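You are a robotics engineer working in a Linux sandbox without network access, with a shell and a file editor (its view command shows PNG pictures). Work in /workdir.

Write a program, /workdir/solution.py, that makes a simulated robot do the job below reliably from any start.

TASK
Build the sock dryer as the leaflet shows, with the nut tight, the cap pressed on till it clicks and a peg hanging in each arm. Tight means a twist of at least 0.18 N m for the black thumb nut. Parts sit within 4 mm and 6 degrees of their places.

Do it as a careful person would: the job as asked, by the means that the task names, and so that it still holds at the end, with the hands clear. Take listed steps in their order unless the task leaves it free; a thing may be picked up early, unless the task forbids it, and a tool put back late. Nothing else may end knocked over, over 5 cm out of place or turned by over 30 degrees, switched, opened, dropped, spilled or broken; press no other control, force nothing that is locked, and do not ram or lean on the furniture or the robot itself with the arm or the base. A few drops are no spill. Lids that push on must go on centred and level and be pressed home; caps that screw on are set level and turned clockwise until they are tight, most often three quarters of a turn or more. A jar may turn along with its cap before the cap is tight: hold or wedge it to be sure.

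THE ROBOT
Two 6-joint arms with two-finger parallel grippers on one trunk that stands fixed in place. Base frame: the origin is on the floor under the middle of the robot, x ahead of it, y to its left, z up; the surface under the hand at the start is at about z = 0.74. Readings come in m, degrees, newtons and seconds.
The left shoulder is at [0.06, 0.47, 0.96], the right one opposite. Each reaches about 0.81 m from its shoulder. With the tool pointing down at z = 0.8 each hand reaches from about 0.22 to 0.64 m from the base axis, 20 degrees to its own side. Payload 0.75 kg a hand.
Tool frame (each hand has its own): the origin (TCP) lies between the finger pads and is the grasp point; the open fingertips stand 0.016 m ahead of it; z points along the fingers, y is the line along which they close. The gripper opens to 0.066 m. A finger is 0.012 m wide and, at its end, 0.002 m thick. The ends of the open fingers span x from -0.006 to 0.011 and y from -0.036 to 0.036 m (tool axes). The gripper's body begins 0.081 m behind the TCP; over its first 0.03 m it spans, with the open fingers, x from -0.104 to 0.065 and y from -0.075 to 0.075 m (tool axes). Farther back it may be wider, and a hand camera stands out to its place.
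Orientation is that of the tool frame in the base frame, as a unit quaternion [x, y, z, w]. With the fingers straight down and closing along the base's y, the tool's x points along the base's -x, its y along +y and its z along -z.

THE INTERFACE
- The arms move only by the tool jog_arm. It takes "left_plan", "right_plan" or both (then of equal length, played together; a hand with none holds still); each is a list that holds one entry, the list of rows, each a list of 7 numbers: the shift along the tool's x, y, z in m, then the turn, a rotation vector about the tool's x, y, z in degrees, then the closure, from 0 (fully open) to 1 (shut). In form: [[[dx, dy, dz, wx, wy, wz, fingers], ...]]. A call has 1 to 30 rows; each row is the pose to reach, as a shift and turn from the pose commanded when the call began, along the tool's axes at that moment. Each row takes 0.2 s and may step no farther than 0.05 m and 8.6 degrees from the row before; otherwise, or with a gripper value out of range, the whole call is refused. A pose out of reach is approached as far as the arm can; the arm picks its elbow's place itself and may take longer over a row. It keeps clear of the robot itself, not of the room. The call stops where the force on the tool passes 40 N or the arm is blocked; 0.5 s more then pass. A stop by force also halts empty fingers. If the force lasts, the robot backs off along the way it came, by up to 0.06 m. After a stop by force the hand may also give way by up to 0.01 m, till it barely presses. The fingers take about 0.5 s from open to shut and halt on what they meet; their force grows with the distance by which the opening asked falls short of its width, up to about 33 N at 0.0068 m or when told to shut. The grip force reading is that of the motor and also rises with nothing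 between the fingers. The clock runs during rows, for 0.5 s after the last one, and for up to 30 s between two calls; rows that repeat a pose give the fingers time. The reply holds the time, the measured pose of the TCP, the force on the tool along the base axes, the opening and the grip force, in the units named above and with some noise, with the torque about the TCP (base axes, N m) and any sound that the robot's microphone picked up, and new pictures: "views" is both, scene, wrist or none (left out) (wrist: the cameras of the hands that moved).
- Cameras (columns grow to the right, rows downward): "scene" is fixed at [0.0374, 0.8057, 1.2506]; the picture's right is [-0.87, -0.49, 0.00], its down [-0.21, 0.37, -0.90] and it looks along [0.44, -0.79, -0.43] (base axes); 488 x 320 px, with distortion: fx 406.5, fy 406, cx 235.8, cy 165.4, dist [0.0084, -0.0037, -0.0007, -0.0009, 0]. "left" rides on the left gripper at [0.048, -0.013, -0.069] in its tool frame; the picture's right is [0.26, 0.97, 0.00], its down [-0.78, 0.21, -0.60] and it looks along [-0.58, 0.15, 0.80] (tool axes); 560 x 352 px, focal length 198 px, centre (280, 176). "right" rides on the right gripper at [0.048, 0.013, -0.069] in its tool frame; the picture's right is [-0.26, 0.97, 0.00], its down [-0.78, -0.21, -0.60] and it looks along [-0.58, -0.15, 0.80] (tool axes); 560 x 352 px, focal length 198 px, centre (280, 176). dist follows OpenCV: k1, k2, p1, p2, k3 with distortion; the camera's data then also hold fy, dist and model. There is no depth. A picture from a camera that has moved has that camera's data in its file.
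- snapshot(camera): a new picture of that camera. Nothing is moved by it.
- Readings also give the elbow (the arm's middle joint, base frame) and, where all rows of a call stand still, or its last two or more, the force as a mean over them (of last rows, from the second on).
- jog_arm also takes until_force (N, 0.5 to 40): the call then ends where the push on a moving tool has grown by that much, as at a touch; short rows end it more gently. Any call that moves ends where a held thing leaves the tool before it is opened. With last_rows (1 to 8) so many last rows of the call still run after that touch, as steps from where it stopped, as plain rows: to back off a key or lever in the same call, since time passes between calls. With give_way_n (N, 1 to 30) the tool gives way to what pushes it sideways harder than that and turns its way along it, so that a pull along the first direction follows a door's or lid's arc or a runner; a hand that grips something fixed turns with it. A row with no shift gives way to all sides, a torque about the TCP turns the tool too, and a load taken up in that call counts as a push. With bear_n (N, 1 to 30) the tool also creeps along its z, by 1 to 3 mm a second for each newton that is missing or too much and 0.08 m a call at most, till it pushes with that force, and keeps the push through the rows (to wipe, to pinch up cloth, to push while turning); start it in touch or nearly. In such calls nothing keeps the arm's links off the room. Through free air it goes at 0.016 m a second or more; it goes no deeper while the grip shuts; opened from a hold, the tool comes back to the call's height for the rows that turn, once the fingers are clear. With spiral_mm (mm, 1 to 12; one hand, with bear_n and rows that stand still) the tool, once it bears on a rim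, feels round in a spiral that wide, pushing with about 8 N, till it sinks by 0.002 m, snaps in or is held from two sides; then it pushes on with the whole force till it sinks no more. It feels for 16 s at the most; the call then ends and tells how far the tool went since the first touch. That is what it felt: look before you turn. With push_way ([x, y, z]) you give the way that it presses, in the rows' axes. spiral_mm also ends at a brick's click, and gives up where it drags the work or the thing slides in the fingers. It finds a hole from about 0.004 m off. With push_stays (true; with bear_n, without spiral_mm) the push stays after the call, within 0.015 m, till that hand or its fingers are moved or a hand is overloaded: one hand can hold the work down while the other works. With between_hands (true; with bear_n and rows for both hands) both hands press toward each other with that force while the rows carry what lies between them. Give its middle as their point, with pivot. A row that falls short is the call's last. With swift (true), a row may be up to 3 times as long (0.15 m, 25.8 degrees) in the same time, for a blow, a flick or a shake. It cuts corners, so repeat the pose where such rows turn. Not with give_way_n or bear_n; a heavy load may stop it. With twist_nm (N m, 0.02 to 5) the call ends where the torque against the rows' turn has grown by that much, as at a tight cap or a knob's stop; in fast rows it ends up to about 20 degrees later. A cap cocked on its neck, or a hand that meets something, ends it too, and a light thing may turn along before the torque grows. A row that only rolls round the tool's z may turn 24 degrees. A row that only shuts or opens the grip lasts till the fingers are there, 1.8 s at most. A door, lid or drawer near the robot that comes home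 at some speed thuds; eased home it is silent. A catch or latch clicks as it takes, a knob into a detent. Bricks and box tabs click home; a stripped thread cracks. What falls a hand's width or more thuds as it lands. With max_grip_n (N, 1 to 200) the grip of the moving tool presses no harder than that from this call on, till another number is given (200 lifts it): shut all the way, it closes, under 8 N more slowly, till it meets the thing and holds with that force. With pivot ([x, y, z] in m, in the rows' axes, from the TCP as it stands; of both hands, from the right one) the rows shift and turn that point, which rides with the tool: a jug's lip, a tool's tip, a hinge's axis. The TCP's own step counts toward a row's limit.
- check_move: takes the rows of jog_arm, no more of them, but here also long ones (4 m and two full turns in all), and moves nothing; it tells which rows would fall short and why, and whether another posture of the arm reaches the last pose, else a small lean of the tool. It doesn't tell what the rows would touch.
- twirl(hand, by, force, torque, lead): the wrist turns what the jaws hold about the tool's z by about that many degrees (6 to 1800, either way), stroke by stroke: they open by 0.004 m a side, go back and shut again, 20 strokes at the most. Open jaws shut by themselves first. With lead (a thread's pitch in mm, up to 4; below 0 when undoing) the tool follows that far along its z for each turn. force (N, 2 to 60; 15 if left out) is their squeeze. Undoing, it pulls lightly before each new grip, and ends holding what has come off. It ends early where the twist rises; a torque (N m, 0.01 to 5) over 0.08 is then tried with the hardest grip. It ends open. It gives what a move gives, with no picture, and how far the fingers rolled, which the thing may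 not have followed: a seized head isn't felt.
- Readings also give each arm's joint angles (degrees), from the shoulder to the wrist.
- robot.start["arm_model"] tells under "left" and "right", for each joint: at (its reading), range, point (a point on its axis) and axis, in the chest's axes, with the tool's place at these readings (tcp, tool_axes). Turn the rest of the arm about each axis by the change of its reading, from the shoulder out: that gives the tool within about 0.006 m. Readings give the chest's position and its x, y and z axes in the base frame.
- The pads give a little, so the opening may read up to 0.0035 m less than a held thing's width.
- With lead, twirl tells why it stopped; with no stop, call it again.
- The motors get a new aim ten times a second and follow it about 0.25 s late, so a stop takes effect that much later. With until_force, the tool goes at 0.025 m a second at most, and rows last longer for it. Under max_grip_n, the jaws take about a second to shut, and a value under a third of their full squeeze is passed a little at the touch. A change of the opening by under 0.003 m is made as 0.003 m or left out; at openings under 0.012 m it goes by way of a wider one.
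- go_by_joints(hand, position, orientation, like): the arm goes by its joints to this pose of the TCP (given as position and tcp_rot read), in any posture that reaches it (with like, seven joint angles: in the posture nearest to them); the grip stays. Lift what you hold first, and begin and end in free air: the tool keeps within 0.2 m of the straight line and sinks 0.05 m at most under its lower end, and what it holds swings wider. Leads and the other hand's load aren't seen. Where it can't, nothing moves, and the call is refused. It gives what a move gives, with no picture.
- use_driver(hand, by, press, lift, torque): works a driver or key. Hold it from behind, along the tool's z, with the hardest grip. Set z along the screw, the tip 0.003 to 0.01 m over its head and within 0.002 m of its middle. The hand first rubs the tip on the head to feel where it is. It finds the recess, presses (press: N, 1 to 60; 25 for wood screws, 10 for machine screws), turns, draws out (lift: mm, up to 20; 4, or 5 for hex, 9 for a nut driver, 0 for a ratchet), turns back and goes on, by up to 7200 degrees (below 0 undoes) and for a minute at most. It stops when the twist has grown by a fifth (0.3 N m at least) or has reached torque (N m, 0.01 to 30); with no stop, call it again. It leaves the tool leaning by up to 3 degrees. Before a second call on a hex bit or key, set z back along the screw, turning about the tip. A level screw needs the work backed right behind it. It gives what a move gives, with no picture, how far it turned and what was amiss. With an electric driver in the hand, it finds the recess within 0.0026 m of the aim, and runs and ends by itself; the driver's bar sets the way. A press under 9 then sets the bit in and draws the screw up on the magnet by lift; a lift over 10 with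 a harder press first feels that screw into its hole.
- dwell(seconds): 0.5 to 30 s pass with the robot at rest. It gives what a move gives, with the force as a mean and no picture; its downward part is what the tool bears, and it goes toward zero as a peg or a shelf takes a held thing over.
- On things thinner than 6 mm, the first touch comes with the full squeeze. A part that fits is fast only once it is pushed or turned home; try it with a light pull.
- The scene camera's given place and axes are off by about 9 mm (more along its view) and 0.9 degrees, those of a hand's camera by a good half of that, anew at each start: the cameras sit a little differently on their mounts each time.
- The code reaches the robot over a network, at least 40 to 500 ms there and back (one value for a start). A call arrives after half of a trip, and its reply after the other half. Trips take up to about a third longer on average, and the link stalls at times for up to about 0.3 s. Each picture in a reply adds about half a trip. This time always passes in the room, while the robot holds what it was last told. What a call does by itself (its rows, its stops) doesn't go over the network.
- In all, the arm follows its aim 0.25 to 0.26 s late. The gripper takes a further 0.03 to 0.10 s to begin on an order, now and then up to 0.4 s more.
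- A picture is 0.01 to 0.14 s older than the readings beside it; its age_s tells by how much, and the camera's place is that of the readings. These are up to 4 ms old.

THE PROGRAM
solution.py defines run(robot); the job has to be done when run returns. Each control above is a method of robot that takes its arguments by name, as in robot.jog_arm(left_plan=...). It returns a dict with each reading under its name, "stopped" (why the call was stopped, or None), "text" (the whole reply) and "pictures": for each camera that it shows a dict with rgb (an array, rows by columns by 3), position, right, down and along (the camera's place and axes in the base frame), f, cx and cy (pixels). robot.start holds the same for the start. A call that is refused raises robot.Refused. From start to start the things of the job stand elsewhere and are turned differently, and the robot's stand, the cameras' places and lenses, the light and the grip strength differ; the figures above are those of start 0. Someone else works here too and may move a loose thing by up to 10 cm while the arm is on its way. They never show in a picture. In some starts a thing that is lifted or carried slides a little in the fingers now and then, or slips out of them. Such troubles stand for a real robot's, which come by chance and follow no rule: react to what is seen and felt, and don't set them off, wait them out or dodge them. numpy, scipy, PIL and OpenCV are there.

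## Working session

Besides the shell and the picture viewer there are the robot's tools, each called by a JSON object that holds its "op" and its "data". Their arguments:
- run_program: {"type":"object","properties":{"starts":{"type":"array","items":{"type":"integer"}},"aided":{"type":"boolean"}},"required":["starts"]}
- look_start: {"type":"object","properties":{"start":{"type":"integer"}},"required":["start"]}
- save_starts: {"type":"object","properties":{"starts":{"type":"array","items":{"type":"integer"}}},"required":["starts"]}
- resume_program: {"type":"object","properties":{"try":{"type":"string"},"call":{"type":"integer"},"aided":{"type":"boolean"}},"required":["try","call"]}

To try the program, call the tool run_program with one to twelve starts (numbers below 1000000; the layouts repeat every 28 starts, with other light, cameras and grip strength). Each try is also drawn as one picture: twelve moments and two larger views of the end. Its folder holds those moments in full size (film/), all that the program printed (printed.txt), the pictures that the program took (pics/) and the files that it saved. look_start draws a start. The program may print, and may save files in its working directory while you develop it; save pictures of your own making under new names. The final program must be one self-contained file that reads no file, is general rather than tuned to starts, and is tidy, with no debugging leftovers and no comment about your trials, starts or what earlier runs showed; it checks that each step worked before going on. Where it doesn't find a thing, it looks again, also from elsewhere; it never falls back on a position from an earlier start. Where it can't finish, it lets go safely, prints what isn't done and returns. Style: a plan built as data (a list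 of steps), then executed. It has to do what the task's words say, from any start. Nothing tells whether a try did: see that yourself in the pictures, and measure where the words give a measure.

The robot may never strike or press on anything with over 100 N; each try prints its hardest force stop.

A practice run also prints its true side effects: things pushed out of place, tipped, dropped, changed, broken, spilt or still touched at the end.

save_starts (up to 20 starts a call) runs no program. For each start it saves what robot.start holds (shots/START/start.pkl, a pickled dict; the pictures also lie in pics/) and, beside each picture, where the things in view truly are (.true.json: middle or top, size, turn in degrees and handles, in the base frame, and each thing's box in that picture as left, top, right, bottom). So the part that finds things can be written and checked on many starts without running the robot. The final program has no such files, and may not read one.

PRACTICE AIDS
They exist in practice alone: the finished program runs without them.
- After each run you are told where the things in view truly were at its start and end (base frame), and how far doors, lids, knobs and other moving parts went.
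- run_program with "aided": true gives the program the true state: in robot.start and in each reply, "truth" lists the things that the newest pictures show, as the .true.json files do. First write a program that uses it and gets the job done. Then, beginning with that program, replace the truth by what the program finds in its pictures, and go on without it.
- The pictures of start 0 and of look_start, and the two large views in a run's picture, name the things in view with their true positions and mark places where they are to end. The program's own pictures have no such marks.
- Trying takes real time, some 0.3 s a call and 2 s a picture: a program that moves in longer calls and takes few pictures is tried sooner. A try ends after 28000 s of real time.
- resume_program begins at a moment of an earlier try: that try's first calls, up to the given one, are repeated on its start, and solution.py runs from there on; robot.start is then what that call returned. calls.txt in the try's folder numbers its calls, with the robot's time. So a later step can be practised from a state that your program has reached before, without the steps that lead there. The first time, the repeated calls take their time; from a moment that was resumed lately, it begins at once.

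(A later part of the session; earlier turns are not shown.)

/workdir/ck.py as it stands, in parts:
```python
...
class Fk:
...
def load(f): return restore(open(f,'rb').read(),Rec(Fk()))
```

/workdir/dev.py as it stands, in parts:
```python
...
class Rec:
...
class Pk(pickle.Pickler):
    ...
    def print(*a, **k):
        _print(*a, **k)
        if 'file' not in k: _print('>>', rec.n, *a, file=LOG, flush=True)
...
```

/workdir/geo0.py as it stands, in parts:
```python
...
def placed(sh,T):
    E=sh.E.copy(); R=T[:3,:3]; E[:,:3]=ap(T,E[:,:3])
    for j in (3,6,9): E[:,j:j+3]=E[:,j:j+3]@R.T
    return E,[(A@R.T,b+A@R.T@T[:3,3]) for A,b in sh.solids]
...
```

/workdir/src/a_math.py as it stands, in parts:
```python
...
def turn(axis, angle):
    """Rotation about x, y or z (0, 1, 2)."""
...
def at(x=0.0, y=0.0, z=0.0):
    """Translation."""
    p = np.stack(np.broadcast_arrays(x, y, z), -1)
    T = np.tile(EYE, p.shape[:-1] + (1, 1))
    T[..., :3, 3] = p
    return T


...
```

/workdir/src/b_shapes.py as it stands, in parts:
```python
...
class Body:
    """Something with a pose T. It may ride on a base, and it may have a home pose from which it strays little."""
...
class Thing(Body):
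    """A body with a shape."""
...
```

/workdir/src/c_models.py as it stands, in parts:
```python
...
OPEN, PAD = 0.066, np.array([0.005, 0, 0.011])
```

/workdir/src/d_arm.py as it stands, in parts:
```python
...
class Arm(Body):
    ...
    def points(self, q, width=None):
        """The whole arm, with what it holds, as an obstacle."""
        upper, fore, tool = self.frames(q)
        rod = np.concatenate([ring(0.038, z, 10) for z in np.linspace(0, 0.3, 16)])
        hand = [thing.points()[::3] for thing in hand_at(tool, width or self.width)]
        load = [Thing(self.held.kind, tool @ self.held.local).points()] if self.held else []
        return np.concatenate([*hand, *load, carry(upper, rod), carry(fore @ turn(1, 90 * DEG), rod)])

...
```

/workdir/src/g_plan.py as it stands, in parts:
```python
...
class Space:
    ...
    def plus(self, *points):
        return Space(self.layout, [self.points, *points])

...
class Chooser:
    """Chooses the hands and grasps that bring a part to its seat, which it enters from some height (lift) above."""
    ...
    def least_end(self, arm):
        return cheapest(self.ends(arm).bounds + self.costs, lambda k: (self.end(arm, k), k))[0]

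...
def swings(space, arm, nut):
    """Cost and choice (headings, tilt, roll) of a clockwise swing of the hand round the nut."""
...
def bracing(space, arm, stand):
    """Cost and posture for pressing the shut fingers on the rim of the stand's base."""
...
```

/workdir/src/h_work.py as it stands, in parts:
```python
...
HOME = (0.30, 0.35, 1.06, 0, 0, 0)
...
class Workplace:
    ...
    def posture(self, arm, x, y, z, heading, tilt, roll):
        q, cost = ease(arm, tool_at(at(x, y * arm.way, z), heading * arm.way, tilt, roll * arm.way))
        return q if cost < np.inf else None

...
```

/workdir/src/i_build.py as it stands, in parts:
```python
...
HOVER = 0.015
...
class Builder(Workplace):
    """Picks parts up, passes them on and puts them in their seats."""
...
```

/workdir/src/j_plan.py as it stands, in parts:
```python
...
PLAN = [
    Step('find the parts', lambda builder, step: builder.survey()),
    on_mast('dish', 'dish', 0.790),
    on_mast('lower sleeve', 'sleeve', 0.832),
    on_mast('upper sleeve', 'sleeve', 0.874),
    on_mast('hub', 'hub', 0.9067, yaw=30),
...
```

```bash
cd /workdir; cat src/i_build.py; cat s6.py; grep wind runs/025_start0/trace.txt | cut -c1-170 | head -120
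```

```text
# ---------------------------------------------------------------- handling parts

HOVER = 0.015
TIGHT, NUT_SEAT = 0.5, 0.950


def nose(kind):
    """The point of a part that enters first."""
    return np.array([TENON * (kind == 'arm'), 0, SHAPES[kind].corners[:, 2].min()])


def offset(part, goal):
    """Where a part's nose is from that of a goal pose, and by how much the part leans."""
    return (part.T - goal.T)[:3] @ [*nose(part.kind), 1], np.arccos(min(abs(part.T[:3, 2] @ goal.T[:3, 2]), 1))


def tool_over(arm, goal, height):
    """The tool pose that holds the part at a height over its goal."""
    return at(z=height) @ goal.T @ inv(arm.held.local)


class Builder(Workplace):
    """Picks parts up, passes them on and puts them in their seats."""

    def lose(self, part, reason):
        self.loose = [thing for thing in self.loose if thing is not part]
        self.placed = {name: thing for name, thing in self.placed.items() if thing is not part}
        self.vanished = part.ride(None)
        raise Setback(f'the {part.kind} {reason}')

    def close_in(self, arm, part, aim, grasp, width):
        """Moves in on a part and grips it. Tells whether it is held."""
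        arm.way_out = arm.T
        arm.fingers(opening(width))
        arm.settle(backed(aim, 0.025), 0.002, 2)
        arm.settle(aim, 0.0012, 3)
        return arm.take(part, aim, grasp, width)

    def pick(self, part, arm, q, aim, grasp, width):
        self.park(arm.other)
        self.travel_near(arm, q, backed(arm.tool(q)))
        self.open_up(arm)
        self.sight(self.snap(arm), part, resting_play(part))
        if part.rating < 0.55:
            self.lose(part, 'is not where it was')
        if not self.close_in(arm, part, part.T @ aim, grasp, width):
            self.lose(part, 'is not between the fingers')
        self.loose.remove(part)
        arm.way_out = at(z=PICK_LIFT) @ arm.T
        arm.glide(arm.way_out)

    def inspect(self, holder):
        """Measures with both cameras how the part sits in the hand. Tells whether it was seen well."""
        self.sight(self.snap(holder, holder.other), holder.held, gripped_play(holder))
        return holder.held.rating > 0.6

    def hand_over(self, giver, grasp, width):
        taker, part = giver.other, giver.held
        offer, take = meeting(self.space(), giver, grasp, width) or (None, None)
        self.park(taker)
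        self.travel(giver, offer)
        self.travel_near(taker, take, taker.tool(take) @ at(z=-0.05))
        self.open_up(taker)
        expected = part.local
        if not self.inspect(giver):
            self.set_down(giver)
        if not near(expected, part.local, 0.006, 10):
            return
        if not self.close_in(taker, part, part.T @ grasp, grasp, width):
            raise Setback(f'the {taker.side} hand missed the {part.kind}')
        giver.held, taker.way_out, giver.way_out = None, None, giver.T @ at(z=-0.05)
        giver.fingers(opening(giver.grip))
        giver.glide(giver.way_out)
        self.open_up(giver)
        self.inspect(taker)

    def set_down(self, arm):
        """Lays the held part on the board, to be found and picked up afresh."""
        self.park(arm.other)
        q = spare_place(self.space(arm), arm)
        self.travel(arm, None if q is None else arm.line(q, [at(z=0.05) @ arm.tool(q)])[-1])
        arm.way_out = arm.T
        arm.follow(arm.line(arm.q, [arm.tool(q)]))
        self.lose(arm.release(opening(arm.grip)), 'needs a new grip')

    def fetch(self, step, seat):
        """Gets a part into a hand that can put it in its seat. Gives that arm, its posture there and the part's pose."""
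        for _ in range(8):
            chooser = Chooser(self.space(), self.arms, step.kind, seat.T, step.depth + HOVER)
            arm = next((arm for arm in self.arms if arm.held), None)
            if not arm:
                pick = chooser.from_table([part for part in self.loose if part.kind == step.kind])
                if not pick:
                    raise Setback(f'no {step.kind} can be taken')
                self.pick(*pick)
            elif not (move := chooser.from_hand(arm)):
                self.set_down(arm)
            elif move[0]:
                self.hand_over(arm, *move[1])
            else:
                return arm, *move[1]
        raise Setback(f'the {step.kind} does not come to hand')

    def line_up(self, arm, q, goal, depth, afresh):
        """Holds the part just over the mouth of its seat, with the other hand watching."""
        mouth, watcher, expected = (at(z=depth + 0.004) @ goal.T @ [*nose(arm.held.kind), 1])[:3], arm.other, arm.held.local
        sweep = [arm.points(p, OPEN) for p in arm.line(q, [backed(arm.tool(q)), arm.tool(q), at(z=depth) @ arm.tool(q)], 0.04)]
        cameras, misses = [(arm.T @ arm.mount)[:3, 3]], 0
        for _ in range(6):
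            if afresh:
                self.view(watcher, mouth, 0.11, 25, cameras, sweep)
                cameras.append((watcher.T @ watcher.mount)[:3, 3])
            afresh = not self.inspect(arm)
            misses += afresh
            if misses == 3:
                arm.glide(arm.way_out)
                self.set_down(arm)
            if not afresh:
                if not near(expected, arm.held.local, 0.006, 8):
                    raise Setback(f'the {arm.held.kind} has shifted in the hand')
                shift, lean = offset(arm.held, goal)
                arm.settle(tool_over(arm, goal, depth + 0.004), 0.0006, 4)
                if norm((shift - [0, 0, depth + 0.004]) * [1, 1, 0.5]) < 0.002 and lean < 3 * DEG:
                    break

    def rub(self, arm, goal, aside):
        """Sweeps the part's nose over the mouth under a light push, the way that the arm is soft, on lines to either side."""
        middle = tool_over(arm, goal, offset(arm.held, goal)[0][2] - 0.003)
        outward = unit((goal.place - arm.shoulder[:3, 3]) * [1, 1, 0])
        point = (middle @ arm.held.local @ [*nose(arm.held.kind), 1])[:3]
        arm.glide(*[at(*out * aside * outward + across * 0.006 * np.cross(outward, [0, 0, 1])) @ about(point, turn(2, 40 * aside * out * across)) @ middle
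                    for out, across in ((1, 0), (1, 1), (1, -1), (-1, -1), (-1, 1), (-1, 0))], step=0.003)

    def lower(self, arm, goal, depth, stop):
        """Lowers the part to a height over its goal; where it catches, feels round for the way in. Tells whether it got there."""
        part, stalls, height = arm.held, 0, depth + 0.001
        while height > stop + (0.003 if stalls else 0.001) and stalls < 4:
            before = offset(part, goal)[0][2]
            if stalls:
                self.rub(arm, goal, 0.0008 * stalls - 0.0004)
            else:
                guided = goal.place[2] + height + nose(part.kind)[2] < HEXAGON_TOP - 0.008 and depth - height > 0.008
                arm.glide(tool_over(arm, goal, max(height - (0.015 if guided and height > 0.015 else 0.004), stop - 0.002)), step=0.004)
            shift, _ = offset(part, goal)
            height = shift[2]
            if stalls and height < before - 0.001:
                part.local = inv(arm.T) @ at(*-shift[:2]) @ part.T
            stalls = 0 if height < before - 0.001 else stalls + 1
        self.relax(arm)
        return stalls < 4

    def relax(self, arm):
        arm.push([arm.T], PAD, [np.zeros(3)])

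    def press(self, arm):
        """Pushes the held part down, harder and harder, till it clicks."""
        tool, point, arm.sounds = arm.T, carry(arm.held.local, nose(arm.held.kind)[None])[0], ''
        for force in (8, 13, 18, 23, 28, 33):
            if not arm.push([tool] * 3, point, [(0, 0, -force)] * 3) or 'click' in arm.sounds:
                break
        self.relax(arm)
        if 'click' not in arm.sounds:
            raise Setback(f'the {arm.held.kind} does not click')

    def accept(self, step, part, goal):
        """Counts a part as placed if it was seen in its seat."""
        shift, lean = offset(part, goal)
        if part.rating > 0.5 and norm(shift) < 0.0035 and lean < 10 * DEG:
            part.ride(goal.base)
            part.home = goal.local
            if step.kind != 'peg':
                part.local = part.home = step.seat
            self.placed[step.name] = part
        return step.name in self.placed

    def look_at_seat(self, step, seat):
        """Looks for a part that has left the hand in its seat, or caught above it."""
        pictures = []
        for arm in self.arms:
            self.park(arm.other)
            if self.view(arm, seat.place + [0, 0, step.depth / 2], 0.14 + step.depth / 3, 40):
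                pictures += self.snap(arm)
        heights, yaws = grid(np.arange(0, step.depth + 0.004, 0.005), [0, 45, 90, 135] if step.kind == 'peg' else [0])
        part = Thing(step.kind, seat.local, seat.base)
        self.sight(pictures, part, 2 * seated_play(part), at(z=heights) @ seat.local @ turn(2, yaws * DEG))
        if not self.accept(step, part, seat) and part.rating > 0.7:
            self.loose.append(part.ride(None))

    def install(self, step):
        """Puts a part in its seat."""
        seat = Body(step.seat, self.placed.get(step.base, self.stand))
        if self.vanished and norm((self.vanished.place - seat.place)[:2]) < 0.04:
            self.look_at_seat(step, seat)
        if self.missing(step.kind):
            self.look_for(step.kind)
        self.vanished = None
        if step.name in self.placed:
            return
        arm, q, goal = self.fetch(step, seat)
        stop = goal[2, 3] - seat.place[2]
        goal = Body(at(z=-stop) @ goal).ride(seat.base)
        self.park(arm.other)
        self.travel_near(arm, q, tool_over(arm, goal, step.depth + HOVER))
        arm.way_out = arm.T
        for attempt in range(4):
            self.line_up(arm, q, goal, step.depth, afresh=attempt % 2 == 0)
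            if self.lower(arm, goal, step.depth, stop + step.snap):
                if not self.inspect(arm) or offset(arm.held, goal)[0][2] < stop + step.snap + 0.004:
                    break
            arm.glide(at(z=step.depth + 0.005 - offset(arm.held, goal)[0][2]) @ arm.T)
        else:
            raise Setback(f'the {step.kind} does not go in')
        if step.snap:
            self.press(arm)
        arm.way_out = backed(arm.T)
        part = arm.release(release_opening(arm.grip))
        arm.glide(arm.way_out)
        self.open_up(arm)
        part.base, part.local = goal.base, goal.local
        self.sight(self.snap(arm, arm.other), part, 2 * seated_play(part))
        if not self.accept(step, part, goal):
            self.lose(part, 'is not seen in its seat')

    def brace(self, arm, q):
        """Holds the stand down with the shut fingers."""
        self.travel_near(arm, q, backed(arm.tool(q)))
        self.open_up(arm)
        on_stand = inv(self.stand.T) @ arm.tool(q)
        self.sight(self.snap(arm))
        arm.way_out = arm.T
        arm.fingers(0.001)
        arm.settle(self.stand.T @ on_stand, 0.0015)
        for sink in (0.004, 0.008):
            arm.glide(at(z=-sink) @ self.stand.T @ on_stand)
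        arm.push([arm.T] * 3, PAD + [0, 0, 0.005], [(0, 0, -16)] * 3)

    def wind(self, arm, nut, path):
        """Turns the gripped nut along a swing, in smaller steps as it nears its seat and as it resists. Tells whether it is tight."""
        done, twist = 0, 0
        while done < len(path) - 1 and twist < TIGHT:
            last = min(done + (1 if twist > 0.13 else 4 if nut.place[2] < NUT_SEAT + 0.0025 else 100), len(path) - 1)
            arm.go(path[last:done:-3][::-1])
            done, twist = last, (arm.torque + np.cross(arm.place - nut.place, arm.force))[2]
            DEBUG(self, arm, done, twist)
        return twist >= TIGHT

    def tighten(self, step):
        """Turns the nut down in swings of the hand, while the other hand holds the stand, till it resists in two swings running."""
        nut, space, choices = self.placed[step.base], self.space(), []
        for arm in self.arms:
            cost, swing = swings(space, arm, nut.place)
            if swing:
                other_cost, q = bracing(space.plus(*[arm.points(q, OPEN) for q in swing[0][::2]]), arm.other, self.stand.T)
                choices.append((cost + other_cost, arm, swing, q))
        cost, arm, (path, headings, tilt, roll), q = min(choices, key=lambda choice: choice[0])
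        self.park(arm)
        self.brace(arm.other, q)
        self.travel_near(arm, path[0], backed(arm.tool(path[0])))
        arm.way_out, resisted = arm.T, 0
        for stroke in range(int(10 * 360 / np.ptp(headings))):
            if stroke % 2 == 0:
                self.open_up(arm)
                self.sight(self.snap(arm), nut, spread(nut, at(*nut.place), (0.3, 0.3, 1.5), (0.5, 0.5, 1)))
                arm.fingers(0.044)
            path = arm.trace(tool_at(at(*nut.place) @ at(z=0.0025), np.arange(headings[0], headings[-1] - 1, -2.5), tilt, roll), path[0])
            arm.go(path[:np.argmin(norm(path - arm.q)) + 1:3][::-1])
            arm.fingers(0.025)
            resisted = resisted + 1 if self.wind(arm, nut, path) else 0
            self.relax(arm)
            arm.fingers(0.044)
            if resisted == 2:
                break
        arm.way_out = backed(arm.T)
        self.recover()
        if resisted < 2:
            raise Setback('the nut does not get tight')

    def recover(self):
        """Gets both hands out of any tight place, the empty ones first."""
        for arm in sorted(self.arms, key=lambda arm: bool(arm.held)):
            self.vanished, arm.lost = arm.lost or self.vanished, None
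            way_out, arm.way_out = arm.way_out, None
            if not arm.held and arm.closure == 1:
                arm.fingers(arm.width + 0.012)
            if arm.held:
                arm.held.base = arm
            if way_out is not None:
                arm.glide(way_out)
                self.open_up(arm)
def script(b):
    arm = b.arms[1]; i = [s.name for s in PLAN].index('nut'); step = PLAN[i]
    goal = Body(step.seat, b.stand)
    arm.way_out = backed(arm.T)
    part = arm.release(release_opening(arm.grip)); arm.glide(arm.way_out); b.open_up(arm)
    part.base, part.local = goal.base, goal.local
    b.sight(b.snap(arm, arm.other), part, 2 * seated_play(part)); b.accept(step, part, goal)
    for k in (i + 1, i + 2):
        b.recover(); PLAN[k].action(b, PLAN[k]); checkpoint(b, f'{k:02d}')
    attempt(b, Step('clear', clear_hands))
   wind 353 44 0.08 [0.11, -0.05, 0.08] [-0.4, -1.8, -0.4] 0.0289 [1.2, -1.3, 11.4] [([0.488, -0.08, 0.907], -90.0), ([0.488, -0.08, 0.957], 59.0)]
   wind 358 44 0.07 [0.08, 0.07, 0.06] [-3.5, -4.1, 0.0] 0.0307 [0.0, -1.0, 11.9] [([0.488, -0.08, 0.907], -90.0), ([0.488, -0.08, 0.956], -51.0)]
   wind 367 44 0.05 [0.19, -0.11, 0.05] [-0.7, -2.9, 0.6] 0.0292 [0.5, -0.8, 12.5] [([0.488, -0.08, 0.907], -90.0)]
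   wind 372 44 0.04 [0.04, -0.03, 0.04] [-3.5, -3.1, -0.4] 0.0307 [0.2, 0.4, 11.2] [([0.488, -0.08, 0.907], -90.0)]
   wind 381 44 0.05 [0.14, -0.06, 0.05] [-1.1, -2.1, -1.1] 0.03 [-0.6, 0.1, 12.3] [([0.488, -0.08, 0.907], -90.0)]
   wind 386 44 0.04 [0.16, -0.07, 0.04] [-3.2, -1.4, -0.7] 0.0303 [0.3, 0.1, 11.4] [([0.488, -0.08, 0.907], -90.0)]
   wind 395 44 0.03 [0.04, 0.06, 0.03] [-2.0, -2.3, 0.0] 0.03 [-0.4, 0.2, 12.5] [([0.488, -0.08, 0.907], -90.0)]
   wind 400 44 0.03 [0.16, -0.02, 0.03] [-2.6, -4.0, -0.8] 0.0289 [-0.9, 1.1, 12.2] [([0.488, -0.08, 0.907], -90.0)]
   wind 409 44 0.09 [0.24, -0.13, 0.09] [-2.6, -3.7, 0.5] 0.0311 [0.6, 0.0, 12.5] [([0.488, -0.08, 0.907], -90.0)]
   wind 414 44 0.06 [0.16, -0.04, 0.06] [0.0, -0.9, -0.1] 0.0289 [0.2, 0.2, 12.2] [([0.488, -0.08, 0.907], -90.0)]
   wind 423 44 0.05 [0.15, -0.07, 0.05] [-2.0, -3.3, -0.3] 0.0307 [-0.3, 0.0, 12.8] [([0.488, -0.08, 0.907], -90.0)]
   wind 428 44 0.03 [0.23, -0.11, 0.03] [-2.3, -2.5, -0.1] 0.0289 [0.1, -0.7, 11.9] [([0.488, -0.08, 0.907], -90.0)]
   wind 437 44 0.04 [0.07, 0.0, 0.04] [-2.7, -3.6, 0.6] 0.0307 [0.8, 0.6, 12.2] [([0.488, -0.08, 0.907], -90.0)]
   wind 442 44 0.05 [0.24, -0.14, 0.05] [-2.1, -1.9, 0.1] 0.0289 [-0.6, -0.4, 12.1] [([0.488, -0.08, 0.907], -90.0)]
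   wind 451 44 0.04 [0.22, -0.05, 0.04] [-3.3, -4.1, -0.1] 0.0307 [0.4, 0.8, 10.8] [([0.488, -0.08, 0.907], -90.0)]
   wind 456 44 0.05 [0.21, -0.14, 0.05] [-1.8, -2.8, -0.2] 0.0289 [-1.0, 0.1, 12.8] [([0.488, -0.08, 0.907], -90.0)]
   wind 465 4 0.07 [-0.08, 0.12, 0.06] [3.0, 2.0, 1.1] 0.0307 [-1.9, 1.3, 12.7] [([0.488, -0.08, 0.907], -90.0)]
   wind 466 8 0.06 [-0.08, 0.16, 0.05] [2.7, 1.4, 2.0] 0.0307 [0.3, -0.1, 12.6] [([0.488, -0.08, 0.907], -90.0)]
   wind 467 12 0.06 [-0.01, 0.13, 0.05] [4.2, 2.9, -0.4] 0.0307 [-1.1, 0.7, 13.4] [([0.488, -0.08, 0.907], -90.0)]
   wind 468 16 0.07 [-0.1, 0.14, 0.07] [1.0, 0.9, 0.9] 0.0307 [-0.1, -0.8, 11.9] [([0.488, -0.08, 0.907], -90.0)]
   wind 469 20 0.02 [0.0, 0.1, 0.02] [2.0, -0.4, 0.1] 0.0307 [-0.2, -0.3, 12.3] [([0.488, -0.08, 0.907], -90.0)]
   wind 470 24 0.04 [0.09, 0.2, 0.04] [2.9, 2.1, -1.4] 0.0307 [-0.5, 0.9, 13.9] [([0.488, -0.08, 0.907], -90.0)]
   wind 471 28 0.07 [0.14, -0.05, 0.07] [-0.6, -1.2, -0.5] 0.0307 [-0.4, -0.3, 12.9] [([0.488, -0.08, 0.907], -90.0)]
   wind 472 32 0.07 [0.04, 0.06, 0.07] [-2.8, -2.0, -0.3] 0.0307 [0.7, 0.2, 11.6] [([0.488, -0.08, 0.907], -90.0)]
   wind 473 36 0.04 [0.05, 0.11, 0.04] [-2.3, -1.2, 0.6] 0.0307 [0.2, 0.1, 12.3] [([0.488, -0.08, 0.907], -90.0)]
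   wind 474 40 0.05 [0.09, 0.07, 0.05] [-2.8, -2.4, 0.5] 0.0307 [0.1, -0.2, 11.2] [([0.488, -0.08, 0.907], -90.0)]
   wind 475 44 0.07 [0.09, 0.03, 0.07] [-0.8, -2.5, 0.6] 0.0307 [-0.8, 0.2, 11.6] [([0.488, -0.08, 0.907], -90.0)]
   wind 480 4 0.09 [0.02, 0.09, 0.08] [4.3, 2.3, 0.4] 0.03 [-0.3, 0.2, 13.2] [([0.488, -0.08, 0.907], -90.0)]
   wind 481 8 0.06 [0.07, 0.06, 0.05] [5.2, 3.7, 0.8] 0.03 [0.6, -0.7, 14.0] [([0.488, -0.08, 0.907], -90.0)]
   wind 482 12 0.07 [0.0, 0.04, 0.06] [2.7, 2.2, 0.4] 0.0296 [-0.2, 1.2, 12.2] [([0.488, -0.08, 0.907], -90.0)]
   wind 483 16 0.03 [0.07, 0.13, 0.02] [3.9, 2.7, 0.7] 0.0296 [0.7, 0.6, 11.4] [([0.488, -0.08, 0.907], -90.0)]
   wind 484 20 0.06 [-0.02, 0.06, 0.05] [3.8, 2.8, -0.6] 0.0292 [-0.8, 0.8, 12.4] [([0.488, -0.08, 0.907], -90.0)]
   wind 485 24 0.03 [-0.01, 0.1, 0.03] [3.0, 2.5, 0.3] 0.0292 [0.4, -0.2, 12.6] [([0.488, -0.08, 0.907], -90.0)]
   wind 486 28 0.01 [0.14, -0.09, 0.01] [-0.7, -0.3, -1.2] 0.0292 [-0.1, 0.4, 11.3] [([0.488, -0.08, 0.907], -90.0)]
   wind 487 32 0.02 [0.04, 0.07, 0.02] [-1.5, -2.9, -0.1] 0.0292 [-0.2, 0.2, 11.7] [([0.488, -0.08, 0.907], -90.0)]
   wind 488 36 0.06 [0.05, 0.12, 0.06] [-1.1, -2.5, 0.6] 0.0289 [-0.3, 0.1, 12.5] [([0.488, -0.08, 0.907], -90.0)]
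   wind 489 40 0.06 [0.15, -0.11, 0.06] [-1.0, -1.2, 0.1] 0.0289 [0.1, -0.1, 12.0] [([0.488, -0.08, 0.907], -90.0)]
   wind 490 44 0.08 [0.23, -0.16, 0.08] [-1.9, -1.9, -0.1] 0.0289 [0.2, 0.2, 12.2] [([0.488, -0.08, 0.907], -90.0)]
   wind 499 4 0.04 [-0.02, 0.3, 0.03] [4.4, 3.0, 1.1] 0.0307 [-0.9, 0.5, 12.0] [([0.488, -0.08, 0.907], -91.0)]
   wind 500 8 0.05 [0.04, -0.04, 0.04] [3.9, 3.0, 0.4] 0.0307 [-0.9, 1.0, 12.3] [([0.488, -0.08, 0.907], -91.0)]
   wind 501 12 0.04 [0.13, 0.07, 0.03] [4.1, 1.5, -1.3] 0.0307 [-1.3, 0.2, 13.7] [([0.488, -0.08, 0.907], -91.0)]
   wind 502 16 0.05 [-0.05, 0.12, 0.04] [3.9, 3.1, 1.6] 0.0307 [0.4, 0.0, 11.8] [([0.488, -0.08, 0.907], -91.0)]
   wind 503 20 0.04 [0.01, 0.12, 0.03] [3.6, 2.3, -0.8] 0.0307 [-0.3, 0.7, 12.7] [([0.488, -0.08, 0.907], -91.0)]
   wind 504 24 0.02 [-0.07, 0.14, 0.01] [4.7, 3.4, -0.1] 0.0307 [-0.1, 0.5, 12.2] [([0.488, -0.08, 0.907], -91.0)]
   wind 505 28 0.03 [0.19, -0.06, 0.03] [0.0, -1.6, 0.5] 0.0307 [-0.5, -0.2, 12.8] [([0.488, -0.08, 0.907], -91.0)]
   wind 506 32 0.03 [0.07, 0.02, 0.03] [-1.3, -1.8, 0.2] 0.0307 [0.5, 0.6, 12.0] [([0.488, -0.08, 0.907], -91.0)]
   wind 507 36 0.03 [0.17, -0.08, 0.03] [-0.8, -1.3, -0.4] 0.0307 [-0.8, 1.0, 12.3] [([0.488, -0.08, 0.907], -91.0)]
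   wind 508 40 0.06 [0.12, -0.07, 0.06] [-0.4, -1.3, 1.0] 0.0307 [-0.2, 0.1, 12.1] [([0.488, -0.08, 0.907], -91.0)]
   wind 509 44 0.04 [0.14, -0.06, 0.04] [-1.6, -1.5, 0.6] 0.0307 [-0.1, 0.3, 11.5] [([0.488, -0.08, 0.907], -91.0)]
   wind 514 4 0.04 [0.06, 0.2, 0.03] [5.1, 3.1, 0.5] 0.0296 [-0.3, 1.2, 12.6] [([0.488, -0.08, 0.907], -91.0)]
   wind 515 8 0.08 [0.02, 0.11, 0.07] [4.4, 3.1, 0.1] 0.0296 [0.2, 0.8, 12.2] [([0.488, -0.08, 0.907], -91.0)]
   wind 516 12 0.13 [0.05, 0.04, 0.12] [3.3, 3.2, 0.8] 0.0296 [-0.2, 0.4, 12.1] [([0.488, -0.08, 0.907], -91.0)]
   wind 517 16 0.22 [0.1, 0.13, 0.21] [4.6, 2.7, -0.1] 0.0296 [0.0, 0.1, 12.7] [([0.488, -0.08, 0.907], -91.0)]
   wind 518 17 0.24 [0.12, 0.18, 0.23] [4.4, 2.6, 0.4] 0.0296 [-0.4, 0.7, 11.2] [([0.488, -0.08, 0.907], -91.0)]
   wind 519 18 0.19 [0.06, 0.12, 0.18] [3.6, 3.8, -0.1] 0.0296 [-0.2, 0.4, 11.6] [([0.488, -0.08, 0.907], -91.0)]
   wind 520 19 0.26 [0.25, 0.11, 0.25] [4.1, 4.0, -2.2] 0.0296 [-0.8, 1.1, 13.0] [([0.488, -0.08, 0.907], -91.0)]
   wind 521 20 0.26 [0.0, 0.13, 0.25] [4.0, 4.2, -0.1] 0.0296 [0.0, -0.6, 12.7] [([0.488, -0.08, 0.907], -91.0)]
   wind 522 21 0.34 [0.08, 0.15, 0.33] [3.7, 2.7, -0.1] 0.0296 [-0.4, -0.2, 11.7] [([0.488, -0.08, 0.907], -91.0)]
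   wind 523 22 0.4 [0.06, 0.1, 0.39] [3.4, 3.3, -0.5] 0.03 [-1.2, 0.6, 11.9] [([0.488, -0.08, 0.907], -91.0)]
   wind 524 23 0.36 [0.07, 0.06, 0.35] [4.1, 3.4, -0.6] 0.0303 [-1.2, -0.2, 12.6] [([0.488, -0.08, 0.907], -91.0)]
   wind 525 24 0.3 [0.04, -0.01, 0.3] [3.1, 3.0, -3.3] 0.0307 [0.1, 0.4, 12.8] [([0.488, -0.08, 0.907], -91.0)]
   wind 526 25 0.32 [0.0, 0.11, 0.32] [0.5, -0.6, 0.9] 0.0307 [0.1, 0.5, 11.2] [([0.488, -0.08, 0.907], -91.0)]
   wind 527 26 0.29 [0.06, -0.01, 0.29] [-0.8, -2.2, 0.0] 0.0311 [0.0, 0.3, 12.7] [([0.488, -0.08, 0.907], -91.0)]
   wind 528 27 0.27 [0.09, 0.01, 0.27] [-2.5, -1.4, -0.5] 0.0311 [0.7, 0.1, 11.3] [([0.488, -0.08, 0.907], -91.0)]
   wind 529 28 0.23 [0.11, 0.06, 0.23] [-2.4, -3.3, 0.2] 0.0311 [0.4, 0.8, 12.1] [([0.488, -0.08, 0.907], -91.0)]
   wind 530 29 0.19 [0.08, 0.02, 0.19] [-2.2, -2.2, 0.3] 0.0311 [-0.2, 0.4, 12.1] [([0.488, -0.08, 0.907], -91.0)]
   wind 531 30 0.16 [0.16, 0.01, 0.16] [-2.7, -2.2, 0.3] 0.0307 [-0.4, 0.0, 13.1] [([0.488, -0.08, 0.907], -91.0)]
   wind 532 31 0.08 [0.03, 0.01, 0.08] [-2.6, -2.3, 0.8] 0.0303 [0.3, 0.4, 11.6] [([0.488, -0.08, 0.907], -91.0)]
   wind 533 35 0.03 [0.15, 0.02, 0.03] [-3.3, -2.8, 0.6] 0.0292 [0.9, 0.7, 11.3] [([0.488, -0.08, 0.907], -91.0)]
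   wind 534 39 0.42 [0.11, 0.04, 0.42] [-2.6, -3.2, -0.3] 0.03 [-0.2, 1.0, 11.7] [([0.488, -0.08, 0.907], -91.0)]
   wind 535 40 0.35 [0.01, 0.0, 0.34] [-2.3, -5.0, -0.1] 0.03 [-0.6, 0.8, 10.3] [([0.488, -0.08, 0.907], -91.0)]
   wind 536 41 0.38 [0.14, -0.02, 0.38] [-2.0, -3.3, -0.5] 0.0303 [0.3, 0.2, 11.9] [([0.488, -0.08, 0.907], -91.0)]
   wind 537 42 0.38 [0.1, -0.04, 0.38] [-2.7, -3.2, 0.8] 0.0307 [-0.1, 0.5, 11.4] [([0.488, -0.08, 0.907], -91.0)]
   wind 538 43 0.3 [0.07, 0.0, 0.3] [-2.4, -3.0, -0.8] 0.0307 [-1.1, 0.7, 11.5] [([0.488, -0.08, 0.907], -91.0)]
   wind 539 44 0.28 [0.07, -0.02, 0.28] [-3.0, -3.6, -0.4] 0.0311 [0.7, -0.6, 12.5] [([0.488, -0.08, 0.907], -91.0)]
   wind 548 4 0.43 [0.0, 0.07, 0.41] [7.7, 4.5, 0.3] 0.03 [-1.0, 1.1, 13.3] [([0.488, -0.081, 0.907], -91.0)]
   wind 549 5 0.4 [-0.06, 0.1, 0.39] [6.5, 4.6, 0.5] 0.0303 [-0.5, 0.8, 11.6] [([0.488, -0.081, 0.907], -91.0)]
   wind 550 6 0.36 [-0.03, 0.03, 0.34] [6.2, 4.7, -0.1] 0.0307 [0.2, -0.2, 12.7] [([0.488, -0.081, 0.907], -91.0)]
   wind 551 7 0.36 [0.02, 0.08, 0.35] [5.0, 2.9, 0.7] 0.0307 [-0.2, -0.4, 12.9] [([0.488, -0.081, 0.907], -91.0)]
   wind 552 8 0.32 [-0.02, 0.17, 0.31] [4.3, 2.2, 1.1] 0.0311 [-1.9, -0.6, 11.7] [([0.488, -0.081, 0.907], -91.0)]
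   wind 553 9 0.28 [-0.06, 0.07, 0.27] [3.8, 2.0, 0.0] 0.0311 [0.1, -0.7, 11.9] [([0.488, -0.081, 0.907], -91.0)]
   wind 554 10 0.26 [-0.03, 0.13, 0.25] [4.0, 1.4, -0.4] 0.0311 [-0.3, 0.9, 11.6] [([0.488, -0.081, 0.907], -91.0)]
   wind 555 11 0.24 [-0.05, 0.12, 0.23] [3.8, 2.3, -0.2] 0.0311 [-1.1, 0.9, 12.0] [([0.488, -0.081, 0.907], -91.0)]
   wind 556 12 0.2 [0.05, 0.11, 0.19] [4.1, 2.8, 0.5] 0.0307 [-1.1, 0.3, 13.4] [([0.488, -0.081, 0.907], -91.0)]
   wind 557 13 0.12 [-0.06, 0.12, 0.11] [4.6, 1.8, 0.1] 0.0303 [0.6, -0.4, 11.4] [([0.488, -0.081, 0.907], -91.0)]
   wind 558 17 0.08 [0.01, 0.11, 0.07] [3.4, 2.5, 0.6] 0.0292 [-0.7, 0.0, 12.0] [([0.488, -0.081, 0.907], -91.0)]
   wind 559 21 0.42 [-0.03, 0.1, 0.41] [4.3, 3.2, -0.1] 0.0296 [-0.2, 0.3, 12.1] [([0.488, -0.081, 0.907], -91.0)]
   wind 560 22 0.4 [-0.02, 0.08, 0.39] [5.2, 3.2, -0.1] 0.03 [-1.0, -0.1, 11.7] [([0.488, -0.081, 0.907], -91.0)]
   wind 561 23 0.33 [0.04, 0.09, 0.32] [3.7, 2.0, 0.8] 0.0303 [-1.2, 0.7, 12.3] [([0.488, -0.081, 0.907], -91.0)]
   wind 562 24 0.35 [0.05, -0.01, 0.35] [0.9, 0.5, -0.2] 0.0307 [-0.6, -0.3, 12.2] [([0.488, -0.081, 0.907], -91.0)]
   wind 563 25 0.29 [0.03, 0.02, 0.29] [-3.1, -2.6, 1.0] 0.0307 [0.6, -0.7, 12.3] [([0.488, -0.081, 0.907], -91.0)]
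   wind 564 26 0.24 [-0.04, 0.14, 0.24] [-1.3, -2.5, -1.0] 0.0311 [0.8, 0.5, 10.6] [([0.488, -0.081, 0.907], -91.0)]
   wind 565 27 0.27 [0.1, 0.02, 0.27] [-1.1, -1.3, 0.5] 0.0311 [-0.2, -0.3, 12.2] [([0.488, -0.081, 0.907], -91.0)]
   wind 566 28 0.19 [0.04, 0.09, 0.19] [-2.2, -2.4, -0.4] 0.0311 [-0.1, -0.4, 12.9] [([0.488, -0.081, 0.907], -91.0)]
   wind 567 29 0.15 [0.07, -0.04, 0.15] [-0.8, -2.1, -0.5] 0.0311 [0.0, 0.4, 12.1] [([0.488, -0.081, 0.907], -91.0)]
   wind 568 30 0.08 [0.11, 0.0, 0.08] [-1.2, -1.5, -0.9] 0.0307 [-0.5, -0.4, 11.5] [([0.488, -0.081, 0.907], -91.0)]
   wind 569 34 -0.0 [0.06, 0.02, 0.0] [-2.7, -1.7, 0.5] 0.0296 [0.1, 0.0, 11.6] [([0.488, -0.081, 0.907], -91.0)]
   wind 570 38 0.43 [0.14, -0.03, 0.43] [-2.4, -2.5, 0.5] 0.0292 [0.0, 0.1, 12.4] [([0.488, -0.081, 0.907], -91.0)]
   wind 571 39 0.39 [-0.05, 0.03, 0.39] [-1.7, -2.6, -0.3] 0.0296 [-0.8, 0.4, 12.0] [([0.488, -0.081, 0.907], -91.0)]
   wind 572 40 0.27 [-0.09, 0.11, 0.27] [-2.2, -1.5, 0.3] 0.03 [0.4, 0.2, 11.3] [([0.488, -0.081, 0.907], -91.0)]
   wind 573 41 0.39 [0.03, 0.02, 0.39] [-2.6, -2.7, 0.4] 0.0303 [-0.1, -0.1, 11.5] [([0.488, -0.081, 0.907], -91.0)]
   wind 574 42 0.36 [0.09, 0.0, 0.36] [-1.7, -3.0, -0.4] 0.0307 [-0.2, 1.0, 12.3] [([0.488, -0.081, 0.907], -91.0)]
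   wind 575 43 0.36 [0.09, 0.01, 0.36] [-3.1, -3.4, -0.2] 0.0307 [0.0, -0.3, 12.3] [([0.488, -0.081, 0.907], -91.0)]
   wind 576 44 0.29 [0.15, 0.01, 0.28] [-2.6, -3.7, 0.3] 0.0311 [-0.8, 0.4, 11.3] [([0.488, -0.081, 0.907], -91.0)]
   wind 581 4 0.44 [0.02, 0.15, 0.44] [7.1, 5.7, -0.5] 0.03 [-0.6, 0.8, 13.2] [([0.488, -0.081, 0.907], -91.0)]
   wind 582 5 0.41 [0.0, 0.13, 0.41] [7.7, 6.6, 0.2] 0.03 [-0.2, -0.1, 12.4] [([0.488, -0.081, 0.907], -91.0)]
   wind 583 6 0.38 [0.0, 0.17, 0.38] [9.1, 6.9, -0.3] 0.0303 [-0.1, -0.3, 12.6] [([0.488, -0.081, 0.907], -91.0)]
   wind 584 7 0.39 [0.04, 0.12, 0.4] [9.9, 8.6, -0.3] 0.0307 [0.9, -1.3, 11.0] [([0.488, -0.081, 0.907], -91.0)]
   wind 585 8 0.39 [0.07, 0.08, 0.4] [8.8, 7.2, 0.2] 0.0307 [0.5, -1.0, 10.4] [([0.487, -0.081, 0.907], -91.0)]
   wind 586 9 0.32 [0.01, -0.07, 0.33] [9.2, 8.1, 0.7] 0.0307 [1.8, -1.8, 9.4] [([0.487, -0.082, 0.907], -92.0)]
   wind 587 10 0.28 [0.1, 0.06, 0.29] [10.1, 8.8, 0.0] 0.0307 [0.2, -0.2, 9.7] [([0.487, -0.082, 0.907], -92.0)]
   wind 588 11 0.19 [0.09, 0.08, 0.19] [10.0, 9.1, 0.2] 0.03 [1.9, -0.9, 10.8] [([0.487, -0.082, 0.907], -92.0)]
   wind 589 12 0.14 [0.05, 0.0, 0.15] [11.5, 9.6, -1.6] 0.0296 [0.9, -1.6, 13.9] [([0.487, -0.083, 0.907], -92.0)]
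   wind 590 13 0.18 [0.1, 0.01, 0.19] [11.2, 8.2, -1.5] 0.0292 [1.6, -1.3, 11.6] [([0.486, -0.083, 0.907], -92.0)]
   wind 591 14 0.14 [0.05, 0.04, 0.15] [10.8, 9.2, -0.6] 0.0289 [1.0, -1.9, 12.5] [([0.486, -0.083, 0.907], -93.0)]
   wind 592 15 0.2 [0.07, 0.01, 0.21] [11.2, 9.6, -0.2] 0.0289 [0.3, -1.2, 12.0] [([0.485, -0.084, 0.908], -93.0)]
   wind 593 16 0.2 [0.07, 0.0, 0.2] [10.8, 9.0, -0.5] 0.0285 [1.2, -0.8, 10.6] [([0.485, -0.084, 0.908], -93.0)]
   wind 594 17 0.18 [0.08, -0.14, 0.17] [9.3, 6.8, -2.2] 0.0285 [1.1, -0.7, 9.6] [([0.485, -0.086, 0.908], -94.0)]
   wind 595 18 0.32 [0.08, 0.04, 0.3] [10.3, 8.3, -0.6] 0.0285 [1.1, -0.4, 9.2] [([0.485, -0.086, 0.908], -95.0)]
   wind 596 19 0.3 [0.09, -0.03, 0.28] [11.5, 8.4, -0.3] 0.0285 [1.8, -1.7, 8.5] [([0.485, -0.087, 0.908], -95.0)]
```

```bash
cd /workdir; export OMP_NUM_THREADS=1 OPENBLAS_NUM_THREADS=1; cat ck.py; ls shots | head -40 | tr '\n' ' '; ls shots/17 shots/17/pics; python3 - <<'E'
import json,glob
for f in glob.glob('shots/17/pics/*scene*.true.json'):
    d=json.load(open(f))
    print(type(d))
    for t in (d if isinstance(d,list) else d.get('things',d)): print({k:v for k,v in t.items() if k!='box'})
E
```

```text
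import glob,sys
for f in sorted(glob.glob('src/[a-k]_*.py')): exec(compile(open(f).read(),f,'exec'))
exec(open('dev.py').read())
class Fk:
    start=None; Refused=KeyError
def load(f): return restore(open(f,'rb').read(),Rec(Fk()))
0 1 10 11 12 13 14 15 16 17 18 19 2 20 21 22 23 24 25 26 27 28 29 3 4 5 6 7 8 9 shots/17:
pics
start.pkl

shots/17/pics:
000_left.json
000_left.png
000_left.true.json
000_right.json
000_right.png
000_right.true.json
000_scene.json
000_scene.png
000_scene.true.json
<class 'dict'>
{'name': 'peg dish', 'centre': [0.464, 0.208, 0.77], 'size': [0.09, 0.09, 0.042], 'yaw': -79.0, 'tilt': 0, 'foot_top_z': [0.749, 0.791]}
{'name': 'mast sleeve', 'centre': [0.433, 0.354, 0.77], 'size': [0.026, 0.026, 0.042], 'yaw': -78.0, 'tilt': 0, 'foot_top_z': [0.749, 0.791]}
{'name': 'mast sleeve', 'centre': [0.385, 0.124, 0.77], 'size': [0.026, 0.026, 0.042], 'yaw': 81.0, 'tilt': 0, 'foot_top_z': [0.749, 0.791]}
{'name': 'dryer hub', 'centre': [0.518, -0.241, 0.761], 'size': [0.058, 0.058, 0.024], 'yaw': 156.0, 'tilt': 0, 'foot_top_z': [0.749, 0.773]}
{'name': 'dryer arm', 'centre': [0.584, 0.325, 0.768], 'size': [0.11, 0.026, 0.032], 'yaw': 0.0, 'tilt': 0, 'foot_top_z': [0.752, 0.784]}
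{'name': 'hanging peg', 'centre': [0.611, -0.255, 0.789], 'size': [0.023, 0.023, 0.06], 'yaw': -90.0, 'tilt': 0, 'foot_top_z': [0.759, 0.819]}
{'name': 'dryer arm', 'centre': [0.38, 0.364, 0.752], 'size': [0.11, 0.026, 0.032], 'yaw': -81.0, 'tilt': 5, 'foot_top_z': [0.731, 0.773]}
{'name': 'hanging peg', 'centre': [0.611, -0.302, 0.789], 'size': [0.023, 0.023, 0.06], 'yaw': -90.0, 'tilt': 0, 'foot_top_z': [0.759, 0.819]}
{'name': 'dryer arm', 'centre': [0.584, 0.233, 0.768], 'size': [0.11, 0.026, 0.032], 'yaw': 0.0, 'tilt': 0, 'foot_top_z': [0.752, 0.784]}
{'name': 'hanging peg', 'centre': [0.611, -0.349, 0.789], 'size': [0.023, 0.023, 0.06], 'yaw': -90.0, 'tilt': 0, 'foot_top_z': [0.759, 0.819]}
{'name': 'dryer arm', 'centre': [0.584, 0.187, 0.768], 'size': [0.11, 0.026, 0.032], 'yaw': 0.0, 'tilt': 0, 'foot_top_z': [0.752, 0.784]}
{'name': 'hanging peg', 'centre': [0.611, -0.396, 0.789], 'size': [0.023, 0.023, 0.06], 'yaw': -90.0, 'tilt': 0, 'foot_top_z': [0.759, 0.819]}
{'name': 'dryer arm', 'centre': [0.584, 0.141, 0.768], 'size': [0.11, 0.026, 0.032], 'yaw': 0.0, 'tilt': 0, 'foot_top_z': [0.752, 0.784]}
{'name': 'hanging peg', 'centre': [0.611, -0.443, 0.789], 'size': [0.023, 0.023, 0.06], 'yaw': -90.0, 'tilt': 0, 'foot_top_z': [0.759, 0.819]}
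{'name': 'dryer arm', 'centre': [0.697, 0.135, 0.748], 'size': [0.11, 0.026, 0.032], 'yaw': 82.0, 'tilt': 10, 'foot_top_z': [0.722, 0.773]}
{'name': 'clamp disc', 'centre': [0.436, -0.285, 0.753], 'size': [0.054, 0.054, 0.009], 'yaw': -93.0, 'tilt': 0, 'foot_top_z': [0.749, 0.758]}
```

```bash
cd /workdir; export OMP_NUM_THREADS=1 OPENBLAS_NUM_THREADS=1; cat > t27.py <<'E'
from ck import *
import time
Fk.start=pickle.load(open('shots/0/start.pkl','rb'))
spots=[(.485,-.08),(.535,-.03),(.485,-.03),(.435,.02),(.535,.02),(.485,-.13),(.485,.02),(.535,-.08),(.535,-.13),(.585,.02)]
for x,y in spots[int(sys.argv[1])::2]:
    b=Builder(Rec(Fk())); b.layout=at(x,y); b.board,b.stand=Thing('board',b.layout),Thing('mast',b.layout)
    for a in b.arms: a.q=b.posture(a,*HOME)
    b.loose=[Thing('peg', b.layout @ at(0.0755, -0.175 - 0.047 * k, 0.789) @ turn(2, np.pi / 2)) for k in range(6)]
    out=[];t=time.time()
    for step in PLAN[1:]:
        if step.action is Builder.tighten:
            nut,space=b.placed['nut'],b.space()
            for arm in b.arms:
                cost,swing=swings(space,arm,nut.place)
                if swing:
                    oc,q=bracing(space.plus(*[arm.points(q, OPEN) for q in swing[0][::2]]), arm.other, b.stand.T)
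                    out.append(f'[{arm.side[0]} swing {cost:.1f} span {np.ptp(swing[1])} tilt {swing[2]} brace {oc:.1f}]')
                else: out.append(f'[{arm.side[0]} none]')
            continue
        seat=Body(step.seat,b.placed.get(step.base,b.stand))
        c=Chooser(b.space(),b.arms,step.kind,seat.T,step.depth+HOVER)
        out.append(f'{step.name[:2]}{step.name[-1]} '+'/'.join(f'{c.least_end(a):.1f}' for a in b.arms))
        b.placed[step.name]=Thing(step.kind,step.seat,seat.base)
    print((x,y),f'{time.time()-t:.0f}s',' '.join(out),flush=True)
E
(python3 t27.py 0 > o1.txt 2>&1 &  python3 t27.py 1 > o2.txt 2>&1; wait); cat o1.txt o2.txt
```

```text
(0.485, -0.08) 73s dih 0.6/0.4 loe 0.5/0.4 upe 0.4/0.2 hub 0.4/0.1 ar1 0.2/0.7 ar2 inf/0.3 ar3 0.3/0.3 ar4 0.7/0.3 ar5 0.6/0.2 ar6 0.6/0.4 dic 1.1/0.6 nut 0.3/0.1 [l swing 4.0 span 70.0 tilt 50 brace 1.1] [r swing 2.1 span 110.0 tilt 30 brace 1.3] cap inf/inf pe1 1.1/1.1 pe2 inf/0.8 pe3 0.7/0.8 pe4 inf/0.4 pe5 0.7/0.5 pe6 1.0/0.2
(0.485, -0.03) 83s dih 0.5/0.4 loe 0.4/0.4 upe 0.2/0.2 hub 0.2/0.2 ar1 0.2/0.6 ar2 1.3/0.2 ar3 0.3/0.3 ar4 0.6/0.3 ar5 0.5/0.2 ar6 0.6/0.4 dic 0.7/0.7 nut 0.2/0.2 [l swing 3.3 span 70.0 tilt 40 brace 1.1] [r swing 2.6 span 90.0 tilt 30 brace 1.0] cap inf/inf pe1 0.9/3.0 pe2 inf/0.8 pe3 0.7/1.1 pe4 1.6/0.5 pe5 0.5/0.7 pe6 0.8/0.3
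(0.535, 0.02) 72s dih 0.4/0.4 loe 0.4/0.4 upe 0.2/0.4 hub 0.2/0.3 ar1 0.3/1.3 ar2 1.3/0.2 ar3 0.3/0.7 ar4 0.3/0.3 ar5 0.5/0.2 ar6 0.6/0.5 dic 0.6/1.0 nut 0.2/0.3 [l swing 3.2 span 70.0 tilt 40 brace 1.1] [r swing 3.4 span 70.0 tilt 50 brace 1.1] cap inf/inf pe1 1.0/inf pe2 inf/1.1 pe3 0.7/inf pe4 1.7/0.7 pe5 0.5/0.8 pe6 0.8/0.7
(0.485, 0.02) 83s dih 0.4/0.4 loe 0.5/0.4 upe 0.2/0.2 hub 0.2/0.2 ar1 0.2/0.7 ar2 1.1/0.2 ar3 0.3/0.4 ar4 0.3/0.3 ar5 0.4/0.2 ar6 0.6/0.5 dic 0.7/0.7 nut 0.2/0.2 [l swing 2.6 span 90.0 tilt 40 brace 1.0] [r swing 3.1 span 70.0 tilt 40 brace 1.1] cap inf/inf pe1 0.8/inf pe2 inf/0.8 pe3 0.5/1.3 pe4 1.2/0.6 pe5 0.4/0.8 pe6 0.7/0.5
(0.535, -0.13) 62s dih inf/0.4 loe 1.9/0.4 upe 1.1/0.2 hub 0.8/0.1 ar1 0.5/0.7 ar2 inf/0.3 ar3 0.4/0.3 ar4 inf/0.3 ar5 0.6/0.3 ar6 0.9/0.3 dic 4.8/0.6 nut 1.9/0.1 [l none] [r swing 2.1 span 110.0 tilt 30 brace 1.3] cap inf/inf pe1 6.2/1.5 pe2 inf/0.8 pe3 0.9/0.8 pe4 inf/0.5 pe5 0.8/0.5 pe6 1.3/0.2
(0.535, -0.03) 75s dih 0.5/0.4 loe 0.5/0.4 upe 0.5/0.2 hub 0.3/0.2 ar1 0.2/0.7 ar2 inf/0.3 ar3 0.3/0.3 ar4 0.7/0.3 ar5 0.6/0.2 ar6 0.6/0.5 dic 1.0/0.6 nut 0.3/0.2 [l swing 3.6 span 70.0 tilt 50 brace 1.1] [r swing 3.1 span 90.0 tilt 40 brace 1.2] cap inf/inf pe1 1.1/inf pe2 inf/1.0 pe3 0.7/1.5 pe4 inf/0.7 pe5 0.7/0.8 pe6 0.8/0.5
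(0.435, 0.02) 88s dih 0.4/0.4 loe 0.4/0.5 upe 0.2/0.2 hub 0.1/0.2 ar1 0.2/0.6 ar2 0.7/0.2 ar3 0.3/0.3 ar4 0.3/0.3 ar5 0.4/0.2 ar6 0.6/0.4 dic 0.6/0.7 nut 0.1/0.2 [l swing 2.1 span 110.0 tilt 30 brace 1.0] [r swing 2.6 span 90.0 tilt 40 brace 1.0] cap inf/inf pe1 0.7/1.7 pe2 1.3/0.8 pe3 0.3/1.3 pe4 0.8/0.5 pe5 0.2/0.7 pe6 0.7/0.4
(0.485, -0.13) 74s dih 1.3/0.4 loe 0.6/0.4 upe 0.5/0.2 hub 0.5/0.1 ar1 0.2/0.7 ar2 inf/0.3 ar3 0.4/0.3 ar4 inf/0.3 ar5 0.6/0.2 ar6 0.7/0.2 dic 3.6/0.6 nut 0.6/0.1 [l swing 5.1 span 50.0 tilt 60 brace 1.2] [r swing 1.8 span 110.0 tilt 20 brace 1.4] cap inf/inf pe1 1.4/0.9 pe2 inf/0.7 pe3 0.8/0.8 pe4 inf/0.2 pe5 0.8/0.4 pe6 1.1/0.2
(0.535, -0.08) 64s dih 0.7/0.4 loe 0.6/0.4 upe 0.4/0.2 hub 0.5/0.2 ar1 0.2/0.6 ar2 inf/0.3 ar3 0.3/0.3 ar4 1.9/0.3 ar5 0.6/0.2 ar6 0.6/0.4 dic 2.1/0.6 nut 0.5/0.2 [l swing 7.0 span 30.0 tilt 50 brace 1.1] [r swing 2.6 span 90.0 tilt 40 brace 1.2] cap inf/inf pe1 1.4/inf pe2 inf/0.8 pe3 0.8/1.1 pe4 inf/0.5 pe5 0.8/0.7 pe6 1.0/0.3
(0.585, 0.02) 56s dih 0.6/0.6 loe 0.5/0.6 upe 0.4/0.4 hub 0.4/0.5 ar1 0.3/1.8 ar2 inf/0.3 ar3 0.3/0.7 ar4 0.6/0.3 ar5 0.5/0.2 ar6 0.6/0.6 dic 1.2/1.5 nut 0.3/0.4 [l swing 4.0 span 70.0 tilt 50 brace 1.0] [r swing 5.2 span 50.0 tilt 50 brace 1.1] cap inf/inf pe1 1.2/inf pe2 inf/1.6 pe3 0.8/inf pe4 inf/0.8 pe5 0.7/1.0 pe6 0.8/0.7
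```

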